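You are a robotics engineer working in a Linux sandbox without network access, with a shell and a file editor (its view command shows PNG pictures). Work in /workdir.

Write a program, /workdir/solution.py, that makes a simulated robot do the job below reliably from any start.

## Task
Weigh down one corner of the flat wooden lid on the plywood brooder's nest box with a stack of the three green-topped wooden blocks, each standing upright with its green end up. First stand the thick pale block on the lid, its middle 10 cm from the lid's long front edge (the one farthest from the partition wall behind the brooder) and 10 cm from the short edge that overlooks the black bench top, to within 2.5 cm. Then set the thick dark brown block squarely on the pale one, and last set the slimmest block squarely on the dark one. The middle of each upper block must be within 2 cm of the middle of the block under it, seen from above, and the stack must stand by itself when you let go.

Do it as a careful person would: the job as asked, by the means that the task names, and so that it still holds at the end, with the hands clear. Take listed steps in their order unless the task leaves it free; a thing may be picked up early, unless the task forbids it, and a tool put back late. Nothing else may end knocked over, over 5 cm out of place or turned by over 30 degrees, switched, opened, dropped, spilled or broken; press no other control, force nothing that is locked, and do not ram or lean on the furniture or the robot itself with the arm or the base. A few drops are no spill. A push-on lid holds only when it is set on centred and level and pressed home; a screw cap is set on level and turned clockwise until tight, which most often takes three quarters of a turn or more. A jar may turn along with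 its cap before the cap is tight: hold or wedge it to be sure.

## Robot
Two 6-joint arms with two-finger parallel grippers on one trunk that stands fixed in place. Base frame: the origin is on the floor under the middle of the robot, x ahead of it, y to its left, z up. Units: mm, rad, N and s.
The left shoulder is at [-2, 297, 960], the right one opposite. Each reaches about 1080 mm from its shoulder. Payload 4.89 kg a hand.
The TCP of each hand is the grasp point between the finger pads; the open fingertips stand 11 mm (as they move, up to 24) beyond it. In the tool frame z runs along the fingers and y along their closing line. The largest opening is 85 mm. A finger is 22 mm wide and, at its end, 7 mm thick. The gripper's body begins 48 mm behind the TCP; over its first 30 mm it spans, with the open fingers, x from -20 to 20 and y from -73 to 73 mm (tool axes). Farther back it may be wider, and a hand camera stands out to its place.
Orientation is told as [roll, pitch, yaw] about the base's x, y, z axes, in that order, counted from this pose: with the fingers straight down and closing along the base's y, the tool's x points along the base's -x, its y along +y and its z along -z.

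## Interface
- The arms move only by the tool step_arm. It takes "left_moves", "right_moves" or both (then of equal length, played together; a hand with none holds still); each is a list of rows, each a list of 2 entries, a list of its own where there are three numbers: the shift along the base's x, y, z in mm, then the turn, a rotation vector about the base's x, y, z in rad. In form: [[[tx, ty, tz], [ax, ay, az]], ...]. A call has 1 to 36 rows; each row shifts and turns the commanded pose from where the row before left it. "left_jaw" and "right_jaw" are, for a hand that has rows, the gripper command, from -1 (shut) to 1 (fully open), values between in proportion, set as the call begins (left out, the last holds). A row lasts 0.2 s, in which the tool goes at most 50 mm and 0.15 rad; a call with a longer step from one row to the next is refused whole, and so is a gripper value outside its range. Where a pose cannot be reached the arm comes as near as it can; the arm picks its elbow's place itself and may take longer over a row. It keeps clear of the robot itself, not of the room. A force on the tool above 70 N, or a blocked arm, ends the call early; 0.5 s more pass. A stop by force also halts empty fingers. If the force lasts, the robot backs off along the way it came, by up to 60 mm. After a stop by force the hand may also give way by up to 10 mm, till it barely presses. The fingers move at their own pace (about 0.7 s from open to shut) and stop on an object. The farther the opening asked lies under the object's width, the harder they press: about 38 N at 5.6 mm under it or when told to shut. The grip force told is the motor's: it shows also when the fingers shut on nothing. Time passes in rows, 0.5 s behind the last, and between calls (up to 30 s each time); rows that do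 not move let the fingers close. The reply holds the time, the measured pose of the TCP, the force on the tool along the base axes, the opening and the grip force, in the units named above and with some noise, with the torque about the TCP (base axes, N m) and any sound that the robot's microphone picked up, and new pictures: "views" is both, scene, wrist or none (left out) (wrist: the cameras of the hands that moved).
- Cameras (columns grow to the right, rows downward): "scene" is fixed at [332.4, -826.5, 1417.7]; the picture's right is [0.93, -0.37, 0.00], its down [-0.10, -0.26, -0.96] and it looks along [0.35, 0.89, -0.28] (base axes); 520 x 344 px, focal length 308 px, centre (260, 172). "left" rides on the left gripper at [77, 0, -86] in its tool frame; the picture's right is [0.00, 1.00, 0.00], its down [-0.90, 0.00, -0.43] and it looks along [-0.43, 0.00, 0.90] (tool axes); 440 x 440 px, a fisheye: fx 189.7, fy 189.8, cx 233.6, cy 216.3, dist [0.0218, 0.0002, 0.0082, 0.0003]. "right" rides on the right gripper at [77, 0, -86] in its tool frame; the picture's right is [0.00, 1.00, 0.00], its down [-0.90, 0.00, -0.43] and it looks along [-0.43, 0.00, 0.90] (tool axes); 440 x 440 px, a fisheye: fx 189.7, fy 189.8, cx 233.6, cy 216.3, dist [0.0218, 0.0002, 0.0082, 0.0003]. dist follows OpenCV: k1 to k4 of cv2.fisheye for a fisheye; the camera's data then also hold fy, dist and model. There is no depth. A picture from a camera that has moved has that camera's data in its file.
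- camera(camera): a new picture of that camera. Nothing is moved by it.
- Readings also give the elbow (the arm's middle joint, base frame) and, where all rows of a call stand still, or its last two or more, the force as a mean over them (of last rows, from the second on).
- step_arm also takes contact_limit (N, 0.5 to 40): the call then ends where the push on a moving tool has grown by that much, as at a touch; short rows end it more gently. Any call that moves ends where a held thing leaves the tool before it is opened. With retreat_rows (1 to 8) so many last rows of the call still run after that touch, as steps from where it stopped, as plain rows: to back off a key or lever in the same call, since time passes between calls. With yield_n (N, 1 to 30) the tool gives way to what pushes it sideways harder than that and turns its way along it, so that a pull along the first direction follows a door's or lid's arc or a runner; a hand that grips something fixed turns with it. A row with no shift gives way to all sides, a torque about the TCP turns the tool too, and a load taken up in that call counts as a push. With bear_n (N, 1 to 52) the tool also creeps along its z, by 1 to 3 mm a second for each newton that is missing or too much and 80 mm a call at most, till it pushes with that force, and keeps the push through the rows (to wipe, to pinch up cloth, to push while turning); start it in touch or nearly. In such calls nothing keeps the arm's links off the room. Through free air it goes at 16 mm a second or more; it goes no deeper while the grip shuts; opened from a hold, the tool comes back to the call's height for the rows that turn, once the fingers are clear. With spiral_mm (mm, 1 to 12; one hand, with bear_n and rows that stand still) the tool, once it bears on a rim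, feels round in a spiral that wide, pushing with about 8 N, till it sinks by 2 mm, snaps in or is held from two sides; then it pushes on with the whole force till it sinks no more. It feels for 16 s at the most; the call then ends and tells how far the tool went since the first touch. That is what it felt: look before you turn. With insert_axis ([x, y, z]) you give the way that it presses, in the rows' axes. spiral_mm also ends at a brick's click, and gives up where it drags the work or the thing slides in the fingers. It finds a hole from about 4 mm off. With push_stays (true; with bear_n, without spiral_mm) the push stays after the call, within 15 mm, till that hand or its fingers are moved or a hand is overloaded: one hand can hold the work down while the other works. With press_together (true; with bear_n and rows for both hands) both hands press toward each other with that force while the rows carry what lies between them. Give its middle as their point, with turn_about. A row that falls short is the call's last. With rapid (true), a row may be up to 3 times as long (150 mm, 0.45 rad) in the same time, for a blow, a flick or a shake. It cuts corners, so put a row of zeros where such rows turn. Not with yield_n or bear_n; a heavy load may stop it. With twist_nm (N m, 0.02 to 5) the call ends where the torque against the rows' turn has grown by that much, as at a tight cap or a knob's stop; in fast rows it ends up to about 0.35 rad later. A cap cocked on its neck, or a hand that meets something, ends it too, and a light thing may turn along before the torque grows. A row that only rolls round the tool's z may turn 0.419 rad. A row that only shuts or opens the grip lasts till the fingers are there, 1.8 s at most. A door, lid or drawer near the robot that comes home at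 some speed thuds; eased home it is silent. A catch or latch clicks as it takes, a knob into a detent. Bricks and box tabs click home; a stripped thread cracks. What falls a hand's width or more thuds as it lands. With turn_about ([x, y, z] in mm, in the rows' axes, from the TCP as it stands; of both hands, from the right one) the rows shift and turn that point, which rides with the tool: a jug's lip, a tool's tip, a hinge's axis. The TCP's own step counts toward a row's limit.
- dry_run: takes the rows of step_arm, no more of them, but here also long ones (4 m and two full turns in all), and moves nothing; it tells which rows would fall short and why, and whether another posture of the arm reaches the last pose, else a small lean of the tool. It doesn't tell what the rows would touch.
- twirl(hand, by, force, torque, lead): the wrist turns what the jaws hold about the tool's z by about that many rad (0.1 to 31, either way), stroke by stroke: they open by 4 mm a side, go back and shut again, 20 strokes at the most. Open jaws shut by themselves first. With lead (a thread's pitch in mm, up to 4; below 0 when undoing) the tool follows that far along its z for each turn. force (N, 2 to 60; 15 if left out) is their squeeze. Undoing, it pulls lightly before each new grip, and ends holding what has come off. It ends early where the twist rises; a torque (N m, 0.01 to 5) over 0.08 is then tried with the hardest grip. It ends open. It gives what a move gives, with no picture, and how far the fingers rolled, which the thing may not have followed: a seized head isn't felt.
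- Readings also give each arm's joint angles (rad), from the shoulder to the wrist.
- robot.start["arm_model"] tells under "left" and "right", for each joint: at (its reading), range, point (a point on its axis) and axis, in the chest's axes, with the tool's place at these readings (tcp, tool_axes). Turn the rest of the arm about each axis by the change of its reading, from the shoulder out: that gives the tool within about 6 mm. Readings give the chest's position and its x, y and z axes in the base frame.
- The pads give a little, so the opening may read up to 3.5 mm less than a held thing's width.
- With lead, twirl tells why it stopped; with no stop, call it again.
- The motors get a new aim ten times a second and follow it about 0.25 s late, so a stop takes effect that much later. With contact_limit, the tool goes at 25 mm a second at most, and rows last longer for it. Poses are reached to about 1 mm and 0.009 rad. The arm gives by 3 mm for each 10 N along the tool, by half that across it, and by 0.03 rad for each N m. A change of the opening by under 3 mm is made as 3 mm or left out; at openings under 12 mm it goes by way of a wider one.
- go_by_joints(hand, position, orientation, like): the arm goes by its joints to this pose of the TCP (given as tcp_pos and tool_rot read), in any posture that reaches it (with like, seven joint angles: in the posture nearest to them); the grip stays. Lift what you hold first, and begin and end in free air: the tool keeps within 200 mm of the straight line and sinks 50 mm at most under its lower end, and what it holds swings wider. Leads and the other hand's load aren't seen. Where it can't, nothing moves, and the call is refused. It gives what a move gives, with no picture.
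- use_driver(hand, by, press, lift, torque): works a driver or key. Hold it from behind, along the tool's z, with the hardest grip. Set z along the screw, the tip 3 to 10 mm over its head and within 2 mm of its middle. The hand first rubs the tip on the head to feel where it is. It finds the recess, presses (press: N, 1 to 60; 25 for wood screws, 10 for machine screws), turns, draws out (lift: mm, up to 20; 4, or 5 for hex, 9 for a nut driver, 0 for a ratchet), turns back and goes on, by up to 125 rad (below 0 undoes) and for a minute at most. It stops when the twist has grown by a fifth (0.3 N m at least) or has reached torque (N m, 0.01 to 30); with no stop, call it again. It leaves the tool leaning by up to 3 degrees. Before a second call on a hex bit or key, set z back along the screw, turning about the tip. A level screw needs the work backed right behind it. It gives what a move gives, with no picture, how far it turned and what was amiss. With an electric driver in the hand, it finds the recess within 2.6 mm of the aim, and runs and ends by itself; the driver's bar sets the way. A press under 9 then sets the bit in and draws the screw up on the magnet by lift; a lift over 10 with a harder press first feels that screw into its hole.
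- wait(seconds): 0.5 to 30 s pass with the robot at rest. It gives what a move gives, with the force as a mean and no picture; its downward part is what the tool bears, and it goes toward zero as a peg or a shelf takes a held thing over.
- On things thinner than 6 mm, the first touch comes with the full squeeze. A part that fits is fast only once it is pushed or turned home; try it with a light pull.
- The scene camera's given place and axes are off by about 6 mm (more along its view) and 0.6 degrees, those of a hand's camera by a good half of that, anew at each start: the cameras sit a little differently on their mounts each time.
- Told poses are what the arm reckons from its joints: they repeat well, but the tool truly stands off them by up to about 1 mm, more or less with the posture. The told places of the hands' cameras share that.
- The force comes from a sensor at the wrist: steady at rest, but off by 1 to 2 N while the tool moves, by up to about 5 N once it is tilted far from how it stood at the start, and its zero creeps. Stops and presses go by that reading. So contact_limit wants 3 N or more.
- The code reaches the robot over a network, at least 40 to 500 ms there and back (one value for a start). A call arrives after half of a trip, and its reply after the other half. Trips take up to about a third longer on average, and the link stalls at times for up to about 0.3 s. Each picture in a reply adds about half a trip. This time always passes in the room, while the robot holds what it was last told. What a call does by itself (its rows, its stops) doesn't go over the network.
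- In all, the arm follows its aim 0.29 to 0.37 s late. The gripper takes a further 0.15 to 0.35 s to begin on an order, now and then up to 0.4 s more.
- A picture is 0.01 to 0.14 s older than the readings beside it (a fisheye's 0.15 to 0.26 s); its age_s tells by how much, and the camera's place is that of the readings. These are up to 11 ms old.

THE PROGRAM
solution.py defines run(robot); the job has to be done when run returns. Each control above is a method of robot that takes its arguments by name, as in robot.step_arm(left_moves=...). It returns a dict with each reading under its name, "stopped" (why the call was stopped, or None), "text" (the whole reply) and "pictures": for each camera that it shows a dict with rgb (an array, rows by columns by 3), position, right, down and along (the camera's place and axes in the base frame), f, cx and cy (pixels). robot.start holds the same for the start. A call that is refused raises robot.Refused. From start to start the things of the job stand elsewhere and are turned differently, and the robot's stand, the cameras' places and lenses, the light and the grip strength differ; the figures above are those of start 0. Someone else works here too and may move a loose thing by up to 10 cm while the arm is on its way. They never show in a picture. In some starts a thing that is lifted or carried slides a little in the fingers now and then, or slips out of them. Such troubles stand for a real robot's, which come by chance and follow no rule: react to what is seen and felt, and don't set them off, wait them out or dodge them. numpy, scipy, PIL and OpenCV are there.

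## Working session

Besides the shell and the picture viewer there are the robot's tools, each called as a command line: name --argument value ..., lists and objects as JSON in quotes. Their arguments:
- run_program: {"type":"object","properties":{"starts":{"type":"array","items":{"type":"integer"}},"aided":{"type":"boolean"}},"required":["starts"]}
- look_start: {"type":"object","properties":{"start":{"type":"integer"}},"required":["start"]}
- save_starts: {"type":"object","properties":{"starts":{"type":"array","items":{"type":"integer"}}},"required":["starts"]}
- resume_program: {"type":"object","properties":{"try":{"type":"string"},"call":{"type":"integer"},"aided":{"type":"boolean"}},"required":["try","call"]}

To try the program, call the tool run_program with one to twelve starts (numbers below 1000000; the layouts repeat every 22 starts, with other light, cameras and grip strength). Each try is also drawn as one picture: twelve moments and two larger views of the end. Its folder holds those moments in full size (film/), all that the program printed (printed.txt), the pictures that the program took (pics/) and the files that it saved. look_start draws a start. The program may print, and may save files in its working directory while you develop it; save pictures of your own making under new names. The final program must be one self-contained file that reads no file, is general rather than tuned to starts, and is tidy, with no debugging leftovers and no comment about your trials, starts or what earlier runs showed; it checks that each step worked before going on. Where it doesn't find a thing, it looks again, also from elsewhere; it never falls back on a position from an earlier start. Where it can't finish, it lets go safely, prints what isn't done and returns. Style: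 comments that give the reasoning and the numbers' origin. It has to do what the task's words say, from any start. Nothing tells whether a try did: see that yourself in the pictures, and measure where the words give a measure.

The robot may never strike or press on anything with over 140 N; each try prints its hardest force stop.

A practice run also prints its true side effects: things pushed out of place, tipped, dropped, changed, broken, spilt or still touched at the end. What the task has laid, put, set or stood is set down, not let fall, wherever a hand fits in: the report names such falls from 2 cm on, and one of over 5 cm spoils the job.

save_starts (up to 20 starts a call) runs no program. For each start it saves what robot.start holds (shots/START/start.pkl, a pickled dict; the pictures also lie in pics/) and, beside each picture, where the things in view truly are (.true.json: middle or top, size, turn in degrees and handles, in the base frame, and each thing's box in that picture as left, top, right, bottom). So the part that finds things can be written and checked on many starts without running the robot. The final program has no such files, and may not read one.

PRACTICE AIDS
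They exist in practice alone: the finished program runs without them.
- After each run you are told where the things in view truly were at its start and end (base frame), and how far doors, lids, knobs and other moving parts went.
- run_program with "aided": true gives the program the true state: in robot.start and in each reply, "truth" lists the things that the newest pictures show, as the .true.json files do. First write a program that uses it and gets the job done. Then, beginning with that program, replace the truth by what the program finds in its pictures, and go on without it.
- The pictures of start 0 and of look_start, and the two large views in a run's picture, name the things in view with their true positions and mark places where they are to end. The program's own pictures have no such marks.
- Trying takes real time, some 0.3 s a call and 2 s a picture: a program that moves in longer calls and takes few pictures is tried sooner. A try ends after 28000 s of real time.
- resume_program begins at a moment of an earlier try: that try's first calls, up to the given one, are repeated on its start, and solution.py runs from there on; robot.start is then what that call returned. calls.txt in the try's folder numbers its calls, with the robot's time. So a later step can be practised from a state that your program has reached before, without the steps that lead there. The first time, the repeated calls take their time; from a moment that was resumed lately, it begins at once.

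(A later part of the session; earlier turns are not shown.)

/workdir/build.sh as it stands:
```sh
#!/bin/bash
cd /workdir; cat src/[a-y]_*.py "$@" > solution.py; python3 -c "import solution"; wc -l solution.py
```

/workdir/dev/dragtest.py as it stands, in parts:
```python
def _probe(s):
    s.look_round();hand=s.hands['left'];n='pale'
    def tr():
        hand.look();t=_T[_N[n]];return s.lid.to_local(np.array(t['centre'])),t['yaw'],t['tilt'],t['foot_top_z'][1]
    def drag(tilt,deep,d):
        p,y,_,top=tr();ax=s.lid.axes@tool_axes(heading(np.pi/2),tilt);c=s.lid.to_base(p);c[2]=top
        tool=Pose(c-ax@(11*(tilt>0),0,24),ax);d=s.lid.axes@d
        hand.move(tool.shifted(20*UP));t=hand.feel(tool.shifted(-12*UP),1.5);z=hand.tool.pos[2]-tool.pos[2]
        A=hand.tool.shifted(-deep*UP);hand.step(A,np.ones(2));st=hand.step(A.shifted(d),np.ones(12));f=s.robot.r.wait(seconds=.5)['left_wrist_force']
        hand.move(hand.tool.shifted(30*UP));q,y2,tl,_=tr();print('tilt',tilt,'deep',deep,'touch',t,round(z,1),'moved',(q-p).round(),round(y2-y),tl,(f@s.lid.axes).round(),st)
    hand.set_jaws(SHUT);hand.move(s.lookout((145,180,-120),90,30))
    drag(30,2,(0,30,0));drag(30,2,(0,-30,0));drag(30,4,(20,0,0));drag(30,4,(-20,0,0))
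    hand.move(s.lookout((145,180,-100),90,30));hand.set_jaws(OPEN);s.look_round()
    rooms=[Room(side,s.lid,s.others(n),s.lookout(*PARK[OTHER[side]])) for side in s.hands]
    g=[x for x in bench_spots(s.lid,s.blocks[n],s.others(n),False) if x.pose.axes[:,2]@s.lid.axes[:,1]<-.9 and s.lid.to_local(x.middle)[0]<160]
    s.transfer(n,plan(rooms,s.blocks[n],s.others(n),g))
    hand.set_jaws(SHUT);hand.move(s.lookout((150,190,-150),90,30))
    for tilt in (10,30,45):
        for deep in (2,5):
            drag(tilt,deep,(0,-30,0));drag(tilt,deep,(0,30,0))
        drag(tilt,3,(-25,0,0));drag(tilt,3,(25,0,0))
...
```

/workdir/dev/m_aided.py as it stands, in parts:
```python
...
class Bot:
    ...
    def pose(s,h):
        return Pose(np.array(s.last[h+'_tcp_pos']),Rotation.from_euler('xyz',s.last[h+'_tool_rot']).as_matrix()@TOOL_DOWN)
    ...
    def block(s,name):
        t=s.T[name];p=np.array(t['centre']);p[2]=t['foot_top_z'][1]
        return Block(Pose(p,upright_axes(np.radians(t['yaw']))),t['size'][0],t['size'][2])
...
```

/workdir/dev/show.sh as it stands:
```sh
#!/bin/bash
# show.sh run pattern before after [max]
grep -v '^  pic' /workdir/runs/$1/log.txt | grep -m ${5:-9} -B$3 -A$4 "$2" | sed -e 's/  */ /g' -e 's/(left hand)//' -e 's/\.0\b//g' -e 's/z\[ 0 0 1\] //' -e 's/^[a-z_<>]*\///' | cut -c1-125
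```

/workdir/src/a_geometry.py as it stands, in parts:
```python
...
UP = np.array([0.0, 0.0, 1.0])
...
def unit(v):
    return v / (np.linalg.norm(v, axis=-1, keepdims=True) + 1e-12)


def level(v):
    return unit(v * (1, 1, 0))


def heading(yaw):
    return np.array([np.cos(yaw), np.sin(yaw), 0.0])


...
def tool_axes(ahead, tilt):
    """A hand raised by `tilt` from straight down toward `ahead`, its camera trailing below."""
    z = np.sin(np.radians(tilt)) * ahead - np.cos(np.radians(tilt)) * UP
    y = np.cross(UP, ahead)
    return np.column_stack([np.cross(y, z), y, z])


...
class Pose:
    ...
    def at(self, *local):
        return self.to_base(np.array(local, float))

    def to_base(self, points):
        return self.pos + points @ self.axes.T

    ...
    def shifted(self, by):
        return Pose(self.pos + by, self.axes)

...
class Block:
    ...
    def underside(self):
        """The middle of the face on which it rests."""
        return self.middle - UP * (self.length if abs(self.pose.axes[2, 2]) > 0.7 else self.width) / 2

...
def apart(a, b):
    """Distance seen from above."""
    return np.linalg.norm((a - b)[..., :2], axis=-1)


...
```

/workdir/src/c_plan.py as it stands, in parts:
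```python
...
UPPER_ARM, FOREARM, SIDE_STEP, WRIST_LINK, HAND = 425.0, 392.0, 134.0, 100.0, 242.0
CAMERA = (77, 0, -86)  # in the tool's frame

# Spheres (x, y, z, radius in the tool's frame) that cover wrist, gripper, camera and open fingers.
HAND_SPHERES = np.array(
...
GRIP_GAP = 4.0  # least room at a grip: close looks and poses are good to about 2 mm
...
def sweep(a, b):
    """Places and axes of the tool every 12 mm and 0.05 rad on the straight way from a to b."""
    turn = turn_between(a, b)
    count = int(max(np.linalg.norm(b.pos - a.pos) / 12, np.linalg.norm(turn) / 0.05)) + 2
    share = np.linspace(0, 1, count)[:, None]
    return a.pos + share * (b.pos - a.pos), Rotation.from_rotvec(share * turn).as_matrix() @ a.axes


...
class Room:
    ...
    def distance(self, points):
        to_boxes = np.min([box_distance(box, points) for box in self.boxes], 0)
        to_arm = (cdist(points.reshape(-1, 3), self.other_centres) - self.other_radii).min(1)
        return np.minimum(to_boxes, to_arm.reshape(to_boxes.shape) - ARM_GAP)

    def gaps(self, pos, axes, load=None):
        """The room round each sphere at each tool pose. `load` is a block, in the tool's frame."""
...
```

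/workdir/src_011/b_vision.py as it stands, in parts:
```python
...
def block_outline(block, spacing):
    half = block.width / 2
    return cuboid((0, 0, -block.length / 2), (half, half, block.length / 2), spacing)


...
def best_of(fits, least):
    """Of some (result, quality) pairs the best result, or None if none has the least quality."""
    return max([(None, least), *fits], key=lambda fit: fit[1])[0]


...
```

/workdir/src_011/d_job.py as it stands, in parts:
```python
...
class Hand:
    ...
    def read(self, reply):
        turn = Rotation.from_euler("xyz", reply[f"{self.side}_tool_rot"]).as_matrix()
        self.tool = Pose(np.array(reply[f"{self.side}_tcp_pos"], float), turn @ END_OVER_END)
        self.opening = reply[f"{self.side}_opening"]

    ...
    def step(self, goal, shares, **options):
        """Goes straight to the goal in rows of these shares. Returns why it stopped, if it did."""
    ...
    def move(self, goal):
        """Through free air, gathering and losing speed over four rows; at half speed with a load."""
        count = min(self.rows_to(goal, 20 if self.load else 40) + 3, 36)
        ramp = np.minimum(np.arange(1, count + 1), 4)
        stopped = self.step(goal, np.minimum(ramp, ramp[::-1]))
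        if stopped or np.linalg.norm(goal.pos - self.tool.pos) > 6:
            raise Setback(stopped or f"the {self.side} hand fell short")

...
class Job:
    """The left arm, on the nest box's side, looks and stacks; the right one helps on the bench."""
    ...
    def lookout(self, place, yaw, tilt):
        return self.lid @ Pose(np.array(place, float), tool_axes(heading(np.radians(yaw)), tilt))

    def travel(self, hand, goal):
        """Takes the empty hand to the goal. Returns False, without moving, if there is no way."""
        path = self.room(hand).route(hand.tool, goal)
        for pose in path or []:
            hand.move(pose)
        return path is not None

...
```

```bash
cd /workdir && cat >> src/c_plan.py <<'E'

def plan_pull(rooms, block):
    """How the shut fingertips can draw a block that no grip reaches into the open, by its top.

    Returns the arm's room, the tool's pose as it touches and the shift; or None.
    """
    lid = rooms[0].lid
    waist = block.pose.to_base(block_outline(block, 15)[0])
    waist[:, 2] = block.underside[2] + 50

    def merit(shift):
        return rooms[0].distance(waist + shift).min() - apart(block.middle + shift, lid.at(*OPEN_BENCH, 0)) / 2

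    shifts = [length * heading(yaw) for length in (35, 70) for yaw in np.arange(16) * np.pi / 8]
    shifts = [shift for shift in shifts if merit(shift) > merit(0) + 10 and rooms[0].distance(waist + shift / 2).min() > 0]
    for shift in sorted(shifts, key=merit, reverse=True):
        if found := plan_touch(rooms, block, shift):
            return found
    return None


def plan_touch(rooms, block, shift, tilts=(15, 30, 45)):
    found = []
    for room, yaw, tilt, lead in itertools.product(rooms, np.arange(16) * np.pi / 8, tilts, (0, 18)):
        axes = tool_axes(heading(yaw), tilt)
        tool = Pose(2 * block.middle - block.underside + lead * unit(shift) - axes @ SHUT_TIP, axes)
        gap = min(room.gaps(*sweep(pose, pose.shifted(shift))).min() for pose in (tool, tool.shifted(40 * UP)))
        if gap > GRIP_GAP:
            found.append(((room, tool, shift), min(gap, 15) - lead / 6 - tilt / 15 - 3 * rooms.index(room)))
    return best_of(found, -np.inf)

E
python3 - <<'E'
p='/workdir/src/c_plan.py';s=open(p).read()
s=s.replace('''CAMERA = (77, 0, -86)  # in the tool's frame
''','''CAMERA = (77, 0, -86)  # in the tool's frame
SHUT_TIP = (11, 0, 24)  # likewise: the edge of the shut fingertips that a tilted hand touches with
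''')
s=s.replace('''NOOKS =''','''OPEN_BENCH = (200, 190)
NOOKS =''')
open(p,'w').write(s)
p='/workdir/dev/dragtest.py';s=open(p).read()
s=s.replace('''        tool=Pose(c-ax@(11*(tilt>0),0,24),ax);d=s.lid.axes@d
        hand.move(tool.shifted(20*UP));''','''        d=s.lid.axes@d;_,tool,_=plan_touch([s.room(hand,n)],Block(Pose(c,np.eye(3)),72,103),d,(tilt,));s.blocks[n]=replace(s.blocks[n],pose=s.blocks[n].pose.shifted(s.lid.to_base(p)-s.blocks[n].middle))
        assert s.travel(hand,tool.shifted(25*UP));''')
s=s.replace(';hand.move(s.lookout((145,180,-120),90,30))','').replace("hand.move(s.lookout((145,180,-100),90,30));",'').replace(';hand.move(s.lookout((150,190,-150),90,30))','').replace('(10,30,45)','(15,30,45)').replace("'moved',","'ahead',level(tool.axes[:,2])@s.lid.axes,'moved',")
open(p,'w').write(s)
E
./build.sh dev/wrap.py dev/dragtest.py
```

```text
1325 solution.py
```

run_program --starts '[2,10]' --aided true

```text
start 2: the program ran to its end; ended at 46 s after 23 calls; force stops 0; side effects: none; picture: runs/017_start2/film.png
truly, at the start (base frame, mm): ash turning blank middle [745.0, 71.0, 933.0], turned -134.0 degrees; nest box lid middle [1022.0, 336.0, 1207.0], turned -134.0 degrees; walnut turning blank middle [659.0, -19.0, 935.0], turned -134.0 degrees; beech turning blank middle [576.0, -105.0, 931.0], turned -134.0 degrees
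truly, at the end (base frame, mm): ash turning blank middle [747.0, 70.0, 933.0], turned -134.0 degrees; nest box lid middle [1022.0, 336.0, 1207.0], turned -134.0 degrees; walnut turning blank middle [659.0, -19.0, 935.0], turned -134.0 degrees; beech turning blank middle [576.0, -105.0, 931.0], turned -134.0 degrees; brooder door middle [823.0, -168.0, 1238.0], slid to 199.4 (shut 0.0, open 250.0); brooder door bolt middle [746.0, -220.0, 1117.0], slid to 0.0 (shut 0.0, open 22.0); vice jaw middle [636.0, 161.0, 822.0], slid to 96.0 (shut 0.0, open 100.0); plywood brooder middle [984.0, 9.0, 1199.0], turned -134.0 degrees; vice handle middle [619.0, 177.0, 748.0], turned to 4320.0 degrees (shut 0.0, open 4500.0); wire mesh cover middle [967.0, -325.0, 1202.0], turned -134.0 degrees
truly, parts that move: brooder door slides from 0 (shut) to 250 (open) mm: 199.4 at the start, 199.4 to 199.4 on the way, 199.4 at the end; brooder door bolt slides from 0 (shut) to 22 (open) mm: 0 at the start, 0 to 0 on the way, 0 at the end; vice jaw slides from 0 (shut) to 100 (open) mm: 96 at the start, 96 to 96 on the way, 96 at the end; vice handle turns from 0 (shut) to 4500 (open) degrees: 4320 at the start, 4320 to 4320 on the way, 4320 at the end
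Not done (the left hand fell short). Still to be stacked: pale, dark, slim.

start 10: the program ran to its end; ended at 70 s after 33 calls; force stops 0; side effects: none; picture: runs/017_start10/film.png
truly, at the start (base frame, mm): ash turning blank middle [668.0, 103.0, 924.0], turned -128.0 degrees; nest box lid middle [918.0, 393.0, 1198.0], turned -128.0 degrees; walnut turning blank middle [591.0, 5.0, 926.0], turned -128.0 degrees; beech turning blank middle [516.0, -89.0, 923.0], turned -128.0 degrees; brooder door middle [769.0, -128.0, 1229.0], slid to 199.4 (shut 0.0, open 250.0); brooder door bolt middle [697.0, -187.0, 1108.0], slid to 0.0 (shut 0.0, open 22.0)
truly, at the end (base frame, mm): ash turning blank middle [632.0, 173.0, 924.0], turned -128.0 degrees; nest box lid middle [918.0, 393.0, 1198.0], turned -128.0 degrees; walnut turning blank middle [591.0, 5.0, 926.0], turned -128.0 degrees; beech turning blank middle [516.0, -89.0, 923.0], turned -128.0 degrees; brooder door middle [769.0, -128.0, 1229.0], slid to 199.4 (shut 0.0, open 250.0); vice jaw middle [562.0, 196.0, 813.0], slid to 96.0 (shut 0.0, open 100.0); brooder door bolt middle [697.0, -187.0, 1108.0], slid to 0.0 (shut 0.0, open 22.0)
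truly, parts that move: brooder door slides from 0 (shut) to 250 (open) mm: 199.4 at the start, 199.4 to 199.4 on the way, 199.4 at the end; brooder door bolt slides from 0 (shut) to 22 (open) mm: 0 at the start, 0 to 0 on the way, 0 at the end; vice jaw slides from 0 (shut) to 100 (open) mm: 96 at the start, 96 to 96 on the way, 96 at the end; vice handle turns from 0 (shut) to 4500 (open) degrees: 4320 at the start, 4320 to 4320 on the way, 4320 at the end
tilt 30 deep 2 touch False -13.2 ahead [-0.6  0.8  0.0] moved [-32.0 -76.0   0.0] 0 0 [-1.0 -1.0 -1.0] None
Not done (the left hand fell short). Still to be stacked: pale, dark, slim.
```

```bash
cd /workdir && dev/show.sh 017_start2 '>>>>' 9 0 1; dev/show.sh 017_start10 '>>>> Not' 18 0 1; dev/show.sh 016_start2 '>>>> Not' 7 0 1
```

```text
_probe/set_jaws l 23.6 [ 220 19 80] F [-0.8, -0.8, 1.2] o 0 
travel/move l 27 [ 148 182 -167] F [0.1, -0.2, 1.6] o 0 
drag/feel l 31.8 [ 147 181 -192] row 20 : the force on the tool changed by as muc F [0.3, 0.3, 2.4] o 0 
_probe/drag l 33 [ 147 181 -192] F [0, 0.7, 5.6] o 0 
_probe/drag l 36.3 [ 148 210 -190] F [-1.7, 1.6, 14.6] o 0 
drag/move l 39.2 [ 148 211 -166] F [-0.1, 0.1, 1.3] o 0 
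let_go/set_jaws l 40.3 [ 148 211 -166] F [-0.4, 0.3, 1.5] o 0 
let_go/feel l 43.7 [ 148 211 -107] F [0.1, 0.2, 1.3] o 0 
let_go/set_jaws l 45.8 [ 147 211 -107] F [-0.1, 0.1, 1.7] o 84.7 
>>>> Not done (the left hand fell short). Still to be stacked: pale, dark, slim.
 find_standing 0 q0.89 slim [ 390.7 182.4 -269.1] err [ 2 -2.4 -0.1] dyaw -1.2 tilt 0/0
_probe/set_jaws l 23.4 [ 220 20 80] F [-0.4, 0.2, -0.4] o 0 
travel/move l 27 [ 145 181 -165] F [0.2, 0.6, -0.6] o 0 
drag/feel l 32.9 [ 145 181 -203] F [0.2, 0.6, 0] o 0 
_probe/drag l 34.2 [ 145 181 -205] F [0.6, 0.9, -0.3] o 0 
_probe/drag l 37.5 [ 145 211 -205] F [0.1, 1.1, -0.5] o 0 
drag/move l 40.5 [ 145 211 -175] F [0.8, 0.5, -1.1] o 0 
>>>> tilt 30 deep 2 touch False -13.2 ahead [-0.6 0.8 0] moved [-32 -76 0] 0 0 [-1 -1 -1] None
travel/move l 43.4 [ 113 105 -164] F [0.7, 0.2, -0.8] o 0 
drag/feel l 48.6 [ 113 105 -190] row 22 : the force on the tool changed by as muc F [1, 0.7, 0.3] o 0 
_probe/drag l 49.9 [ 113 105 -190] F [0.8, 1, 3.8] o 0 
_probe/drag l 53.2 [ 113 76 -184] F [0.7, -3.9, 20.2] o 0 
drag/move l 56.1 [ 112 75 -165] F [1, 0.9, -1.4] o 0 
let_go/set_jaws l 57.3 [ 112 75 -165] F [0.8, 1, -1.3] o 0 
let_go/feel l 60.8 [ 112 75 -105] F [0.6, 0.4, -1.3] o 0 
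let_go/set_jaws l 62.7 [ 112 75 -105] F [0.5, 0.5, -1.2] o 85.2 
let_go/feel l 66 [129 53 -57] F [0.5, 0.4, -1.2] o 85.2 
let_go/feel l 69.5 [ 129 54 3] F [0.5, 0.5, -0.8] o 85.2 
>>>> Not done (the left hand fell short). Still to be stacked: pale, dark, slim.
drag/feel l 34.5 [ 146 180 -192] row 17 : the force on the tool changed by as muc F [-1.1, -1, 2] o 0 
_probe/drag l 35.8 [ 146 180 -192] F [-1.1, -1, 5.2] o 0 
_probe/drag l 39 [ 146 209 -188] F [-2.4, 1, 15.4] o 0 
drag/move l 41.9 [ 146 209 -166] F [-1.3, -0.4, 0.6] o 0 
let_go/set_jaws l 43 [ 146 209 -166] F [-1.2, -0.6, 0.6] o 0 
let_go/feel l 46.4 [ 146 209 -107] F [-1, -0.6, 0.4] o 0 
let_go/set_jaws l 48.5 [ 146 209 -107] F [-1.1, -0.7, 0.6] o 85.1 
>>>> Not done (the left hand fell short). Still to be stacked: pale, dark, slim.
```

```bash
cd /workdir && python3 - <<'E'
p='/workdir/src/c_plan.py';s=open(p).read()
s=s.replace("tilts=(15, 30, 45)):","tilts=(15, 30, 45), leads=(0, 18)):").replace("tilts, (0, 18)):","tilts, leads):")
open(p,'w').write(s)
p='/workdir/dev/dragtest.py';s=open(p).read()
s=s.replace("def drag(tilt,deep,d):","def drag(tilt,deep,d,lead=0):").replace("d,(tilt,));","d,(tilt,),(lead,));").replace("hand.move(hand.tool.shifted(30*UP));","dz=hand.tool.pos[2]-A.pos[2]-deep;hand.step(hand.tool.shifted(40*UP),np.ones(5));").replace("'moved',","'lead',lead,'d',d@s.lid.axes,'dz',round(dz),'moved',")
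s=s.replace("drag(30,2,(0,30,0));drag(30,2,(0,-30,0));drag(30,4,(20,0,0));drag(30,4,(-20,0,0))","drag(30,2,(0,30,0),-25);drag(30,2,(0,-30,0),-25)")
i=s.index("    for tilt in (15")
s=s[:i]+'''    for tilt in (15,45):
        for deep in (2,5):
            drag(tilt,deep,(0,30,0));drag(tilt,deep,(0,-30,0))
        for lead in (0,-22):
            drag(tilt,4,(-25,0,0),lead);drag(tilt,4,(25,0,0),lead)
Job.stack=_probe
'''
open(p,'w').write(s)
E
./build.sh dev/wrap.py dev/dragtest.py
```

```text
1326 solution.py
```

run_program --starts '[2,19]' --aided true

```text
start 2: the program crashed; ended at 228 s after 113 calls; force stops 0; side effects: ash turning blank tipped; picture: runs/018_start2/film.png
truly, at the start (base frame, mm): ash turning blank middle [745.0, 71.0, 933.0], turned -134.0 degrees; nest box lid middle [1022.0, 336.0, 1207.0], turned -134.0 degrees; walnut turning blank middle [659.0, -19.0, 935.0], turned -134.0 degrees; beech turning blank middle [576.0, -105.0, 931.0], turned -134.0 degrees
truly, at the end (base frame, mm): ash turning blank middle [765.0, 79.0, 917.0], turned 49.0 degrees; nest box lid middle [1022.0, 336.0, 1207.0], turned -134.0 degrees; walnut turning blank middle [659.0, -19.0, 935.0], turned -134.0 degrees; beech turning blank middle [576.0, -105.0, 931.0], turned -134.0 degrees; vice jaw middle [636.0, 161.0, 822.0], slid to 96.0 (shut 0.0, open 100.0); brooder door bolt middle [746.0, -220.0, 1117.0], slid to 0.0 (shut 0.0, open 22.0); vice handle middle [619.0, 177.0, 748.0], turned to 4320.0 degrees (shut 0.0, open 4500.0); brooder door middle [823.0, -168.0, 1238.0], slid to 199.4 (shut 0.0, open 250.0); plywood brooder middle [984.0, 9.0, 1199.0], turned -134.0 degrees
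truly, parts that move: brooder door slides from 0 (shut) to 250 (open) mm: 199.4 at the start, 199.4 to 199.4 on the way, 199.4 at the end; brooder door bolt slides from 0 (shut) to 22 (open) mm: 0 at the start, 0 to 0 on the way, 0 at the end; vice jaw slides from 0 (shut) to 100 (open) mm: 96 at the start, 96 to 96 on the way, 96 at the end; vice handle turns from 0 (shut) to 4500 (open) degrees: 4320 at the start, 4320 to 4320 on the way, 4320 at the end
tilt 30 deep 2 touch True 0.6 ahead [-0.7  0.7  0.0] lead -25 d [  0.0  30.0   0.0] dz 0 moved [-2.0 21.0  0.0] 0 0 [ 0.0 -5.0 11.0] None
tilt 30 deep 2 touch True 0.8 ahead [-0.7  0.7  0.0] lead -25 d [ -0.0 -30.0   0.0] dz 0 moved [-0.0 -1.0  0.0] 0 0 [  0.0   4.0  10.0] None
tilt 15 deep 2 touch True 0.7 ahead [-0.7  0.7  0.0] lead 0 d [  0.0  30.0   0.0] dz 0 moved [-2.0 25.0  0.0] 0 90 [-0.0 -4.0 11.0] None
tilt 15 deep 2 touch True 1.0 ahead [-0.7  0.7  0.0] lead 0 d [ -0.0 -30.0   0.0] dz 0 moved [  0.0 -13.0   0.0] 0 90 [  0.0   4.0  10.0] None
tilt 15 deep 5 touch True 0.8 ahead [-0.7  0.7  0.0] lead 0 d [  0.0  30.0   0.0] dz 0 moved [-1.0 25.0  0.0] 0 90 [ 1.0 -7.0 18.0] None
tilt 15 deep 5 touch True 0.6 ahead [-0.7  0.7  0.0] lead 0 d [ -0.0 -30.0   0.0] dz 0 moved [  1.0 -24.0   0.0] 0 90 [  0.0   2.0  18.0] None
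tilt 15 deep 4 touch True 0.9 ahead [-1.0  0.0  0.0] lead 0 d [-25.0  -0.0   0.0] dz 0 moved [-21.0   2.0   0.0] 3 90 [  3.0   1.0  15.0] None
tilt 15 deep 4 touch True 0.7 ahead [-1.0  0.0  0.0] lead 0 d [ 25.0   0.0   0.0] dz 0 moved [ 21.0   0.0   0.0] -5 90 [-6.0 -0.0 14.0] None
tilt 15 deep 4 touch True 0.7 ahead [-0.7  0.7  0.0] lead -22 d [-25.0  -0.0   0.0] dz 0 moved [-22.0  -0.0   0.0] 5 90 [  5.0   0.0  14.0] None
Traceback (most recent call last):
  File "solution.py", line 1300, in run
    try: _run(_Rob(robot))
         ~~~~^^^^^^^^^^^^^
  File "solution.py", line 1237, in run
    job.stack()
    ~~~~~~~~~^^
  File "solution.py", line 1325, in _probe
    drag(tilt,4,(-25,0,0),lead);drag(tilt,4,(25,0,0),lead)
                                ~~~~^^^^^^^^^^^^^^^^^^^^^^
  File "solution.py", line 1310, in drag
    d=s.lid.axes@d;_,tool,_=plan_touch([s.room(hand,n)],Block(Pose(c,np.eye(3)),72,103),d,(tilt,),(lead,));s.blocks[n]=replace(s.blocks[n],pose=s.blocks[n].pose.shifted(s.lid.to_base(p)-s.blocks[n].middle))
                   ^^^^^^^^
TypeError: cannot unpack non-iterable NoneType object

start 19: the program crashed; ended at 239 s after 114 calls; force stops 0; side effects: ash turning blank tipped; picture: runs/018_start19/film.png
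truly, at the start (base frame, mm): ash turning blank middle [733.0, -53.0, 936.0], turned -139.0 degrees; nest box lid middle [1035.0, 184.0, 1210.0], turned -139.0 degrees; walnut turning blank middle [638.0, -134.0, 938.0], turned -139.0 degrees; beech turning blank middle [547.0, -212.0, 935.0], turned -139.0 degrees
truly, at the end (base frame, mm): ash turning blank middle [750.0, -48.0, 920.0], turned 40.0 degrees; nest box lid middle [1035.0, 184.0, 1210.0], turned -139.0 degrees; walnut turning blank middle [638.0, -134.0, 938.0], turned -139.0 degrees; beech turning blank middle [547.0, -212.0, 935.0], turned -139.0 degrees; vice jaw middle [644.0, 56.0, 825.0], slid to 96.0 (shut 0.0, open 100.0); brooder door bolt middle [706.0, -343.0, 1120.0], slid to 0.0 (shut 0.0, open 22.0); vice handle middle [629.0, 74.0, 751.0], turned to 4320.0 degrees (shut 0.0, open 4500.0); brooder door middle [787.0, -299.0, 1241.0], slid to 199.4 (shut 0.0, open 250.0); plywood brooder middle [966.0, -138.0, 1202.0], turned -139.0 degrees
truly, parts that move: brooder door slides from 0 (shut) to 250 (open) mm: 199.4 at the start, 199.4 to 199.4 on the way, 199.4 at the end; brooder door bolt slides from 0 (shut) to 22 (open) mm: 0 at the start, 0 to 0 on the way, 0 at the end; vice jaw slides from 0 (shut) to 100 (open) mm: 96 at the start, 96 to 96 on the way, 96 at the end; vice handle turns from 0 (shut) to 4500 (open) degrees: 4320 at the start, 4320 to 4320 on the way, 4320 at the end
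tilt 30 deep 2 touch True -1.2 ahead [-0.8  0.7  0.0] lead -25 d [  0.0  30.0   0.0] dz 0 moved [-1.0 22.0  0.0] 0 0 [-1.0 -3.0  9.0] None
tilt 30 deep 2 touch True -1.6 ahead [-0.8  0.7  0.0] lead -25 d [ -0.0 -30.0   0.0] dz 0 moved [-1.0 -2.0  0.0] 0 0 [ 1.0  6.0  8.0] None
tilt 15 deep 2 touch True -1.1 ahead [-0.8  0.7  0.0] lead 0 d [  0.0  30.0   0.0] dz 0 moved [-0.0 24.0  0.0] 0 90 [-1.0 -4.0  8.0] None
tilt 15 deep 2 touch True -1.3 ahead [-0.8  0.7  0.0] lead 0 d [ -0.0 -30.0   0.0] dz 0 moved [ -0.0 -16.0   0.0] 0 90 [ 0.0  5.0  8.0] None
tilt 15 deep 5 touch True -1.3 ahead [-0.8  0.7  0.0] lead 0 d [  0.0  30.0   0.0] dz 0 moved [  0.0  23.0   0.0] 0 90 [-1.0 -6.0 17.0] None
tilt 15 deep 5 touch True -1.3 ahead [-0.8  0.7  0.0] lead 0 d [ -0.0 -30.0   0.0] dz 0 moved [ -1.0 -26.0   0.0] 0 90 [  0.0   4.0  15.0] None
tilt 15 deep 4 touch True -1.1 ahead [-1.0 -0.1  0.0] lead 0 d [-25.0  -0.0   0.0] dz 0 moved [-20.0   1.0   0.0] 1 90 [ 5.0 -1.0 13.0] None
tilt 15 deep 4 touch True -1.3 ahead [-1.0 -0.1  0.0] lead 0 d [ 25.0   0.0   0.0] dz 0 moved [ 21.0   1.0   0.0] -4 90 [-6.0  2.0 14.0] None
tilt 15 deep 4 touch True -1.4 ahead [-1.0  0.3  0.0] lead -22 d [-25.0  -0.0   0.0] dz 0 moved [-21.0  -1.0   0.0] 3 90 [ 6.0 -0.0 15.0] None
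Traceback (most recent call last):
  File "solution.py", line 1300, in run
    try: _run(_Rob(robot))
         ~~~~^^^^^^^^^^^^^
  File "solution.py", line 1237, in run
    job.stack()
    ~~~~~~~~~^^
  File "solution.py", line 1325, in _probe
    drag(tilt,4,(-25,0,0),lead);drag(tilt,4,(25,0,0),lead)
                                ~~~~^^^^^^^^^^^^^^^^^^^^^^
  File "solution.py", line 1310, in drag
    d=s.lid.axes@d;_,tool,_=plan_touch([s.room(hand,n)],Block(Pose(c,np.eye(3)),72,103),d,(tilt,),(lead,));s.blocks[n]=replace(s.blocks[n],pose=s.blocks[n].pose.shifted(s.lid.to_base(p)-s.blocks[n].middle))
                   ^^^^^^^^
TypeError: cannot unpack non-iterable NoneType object
```

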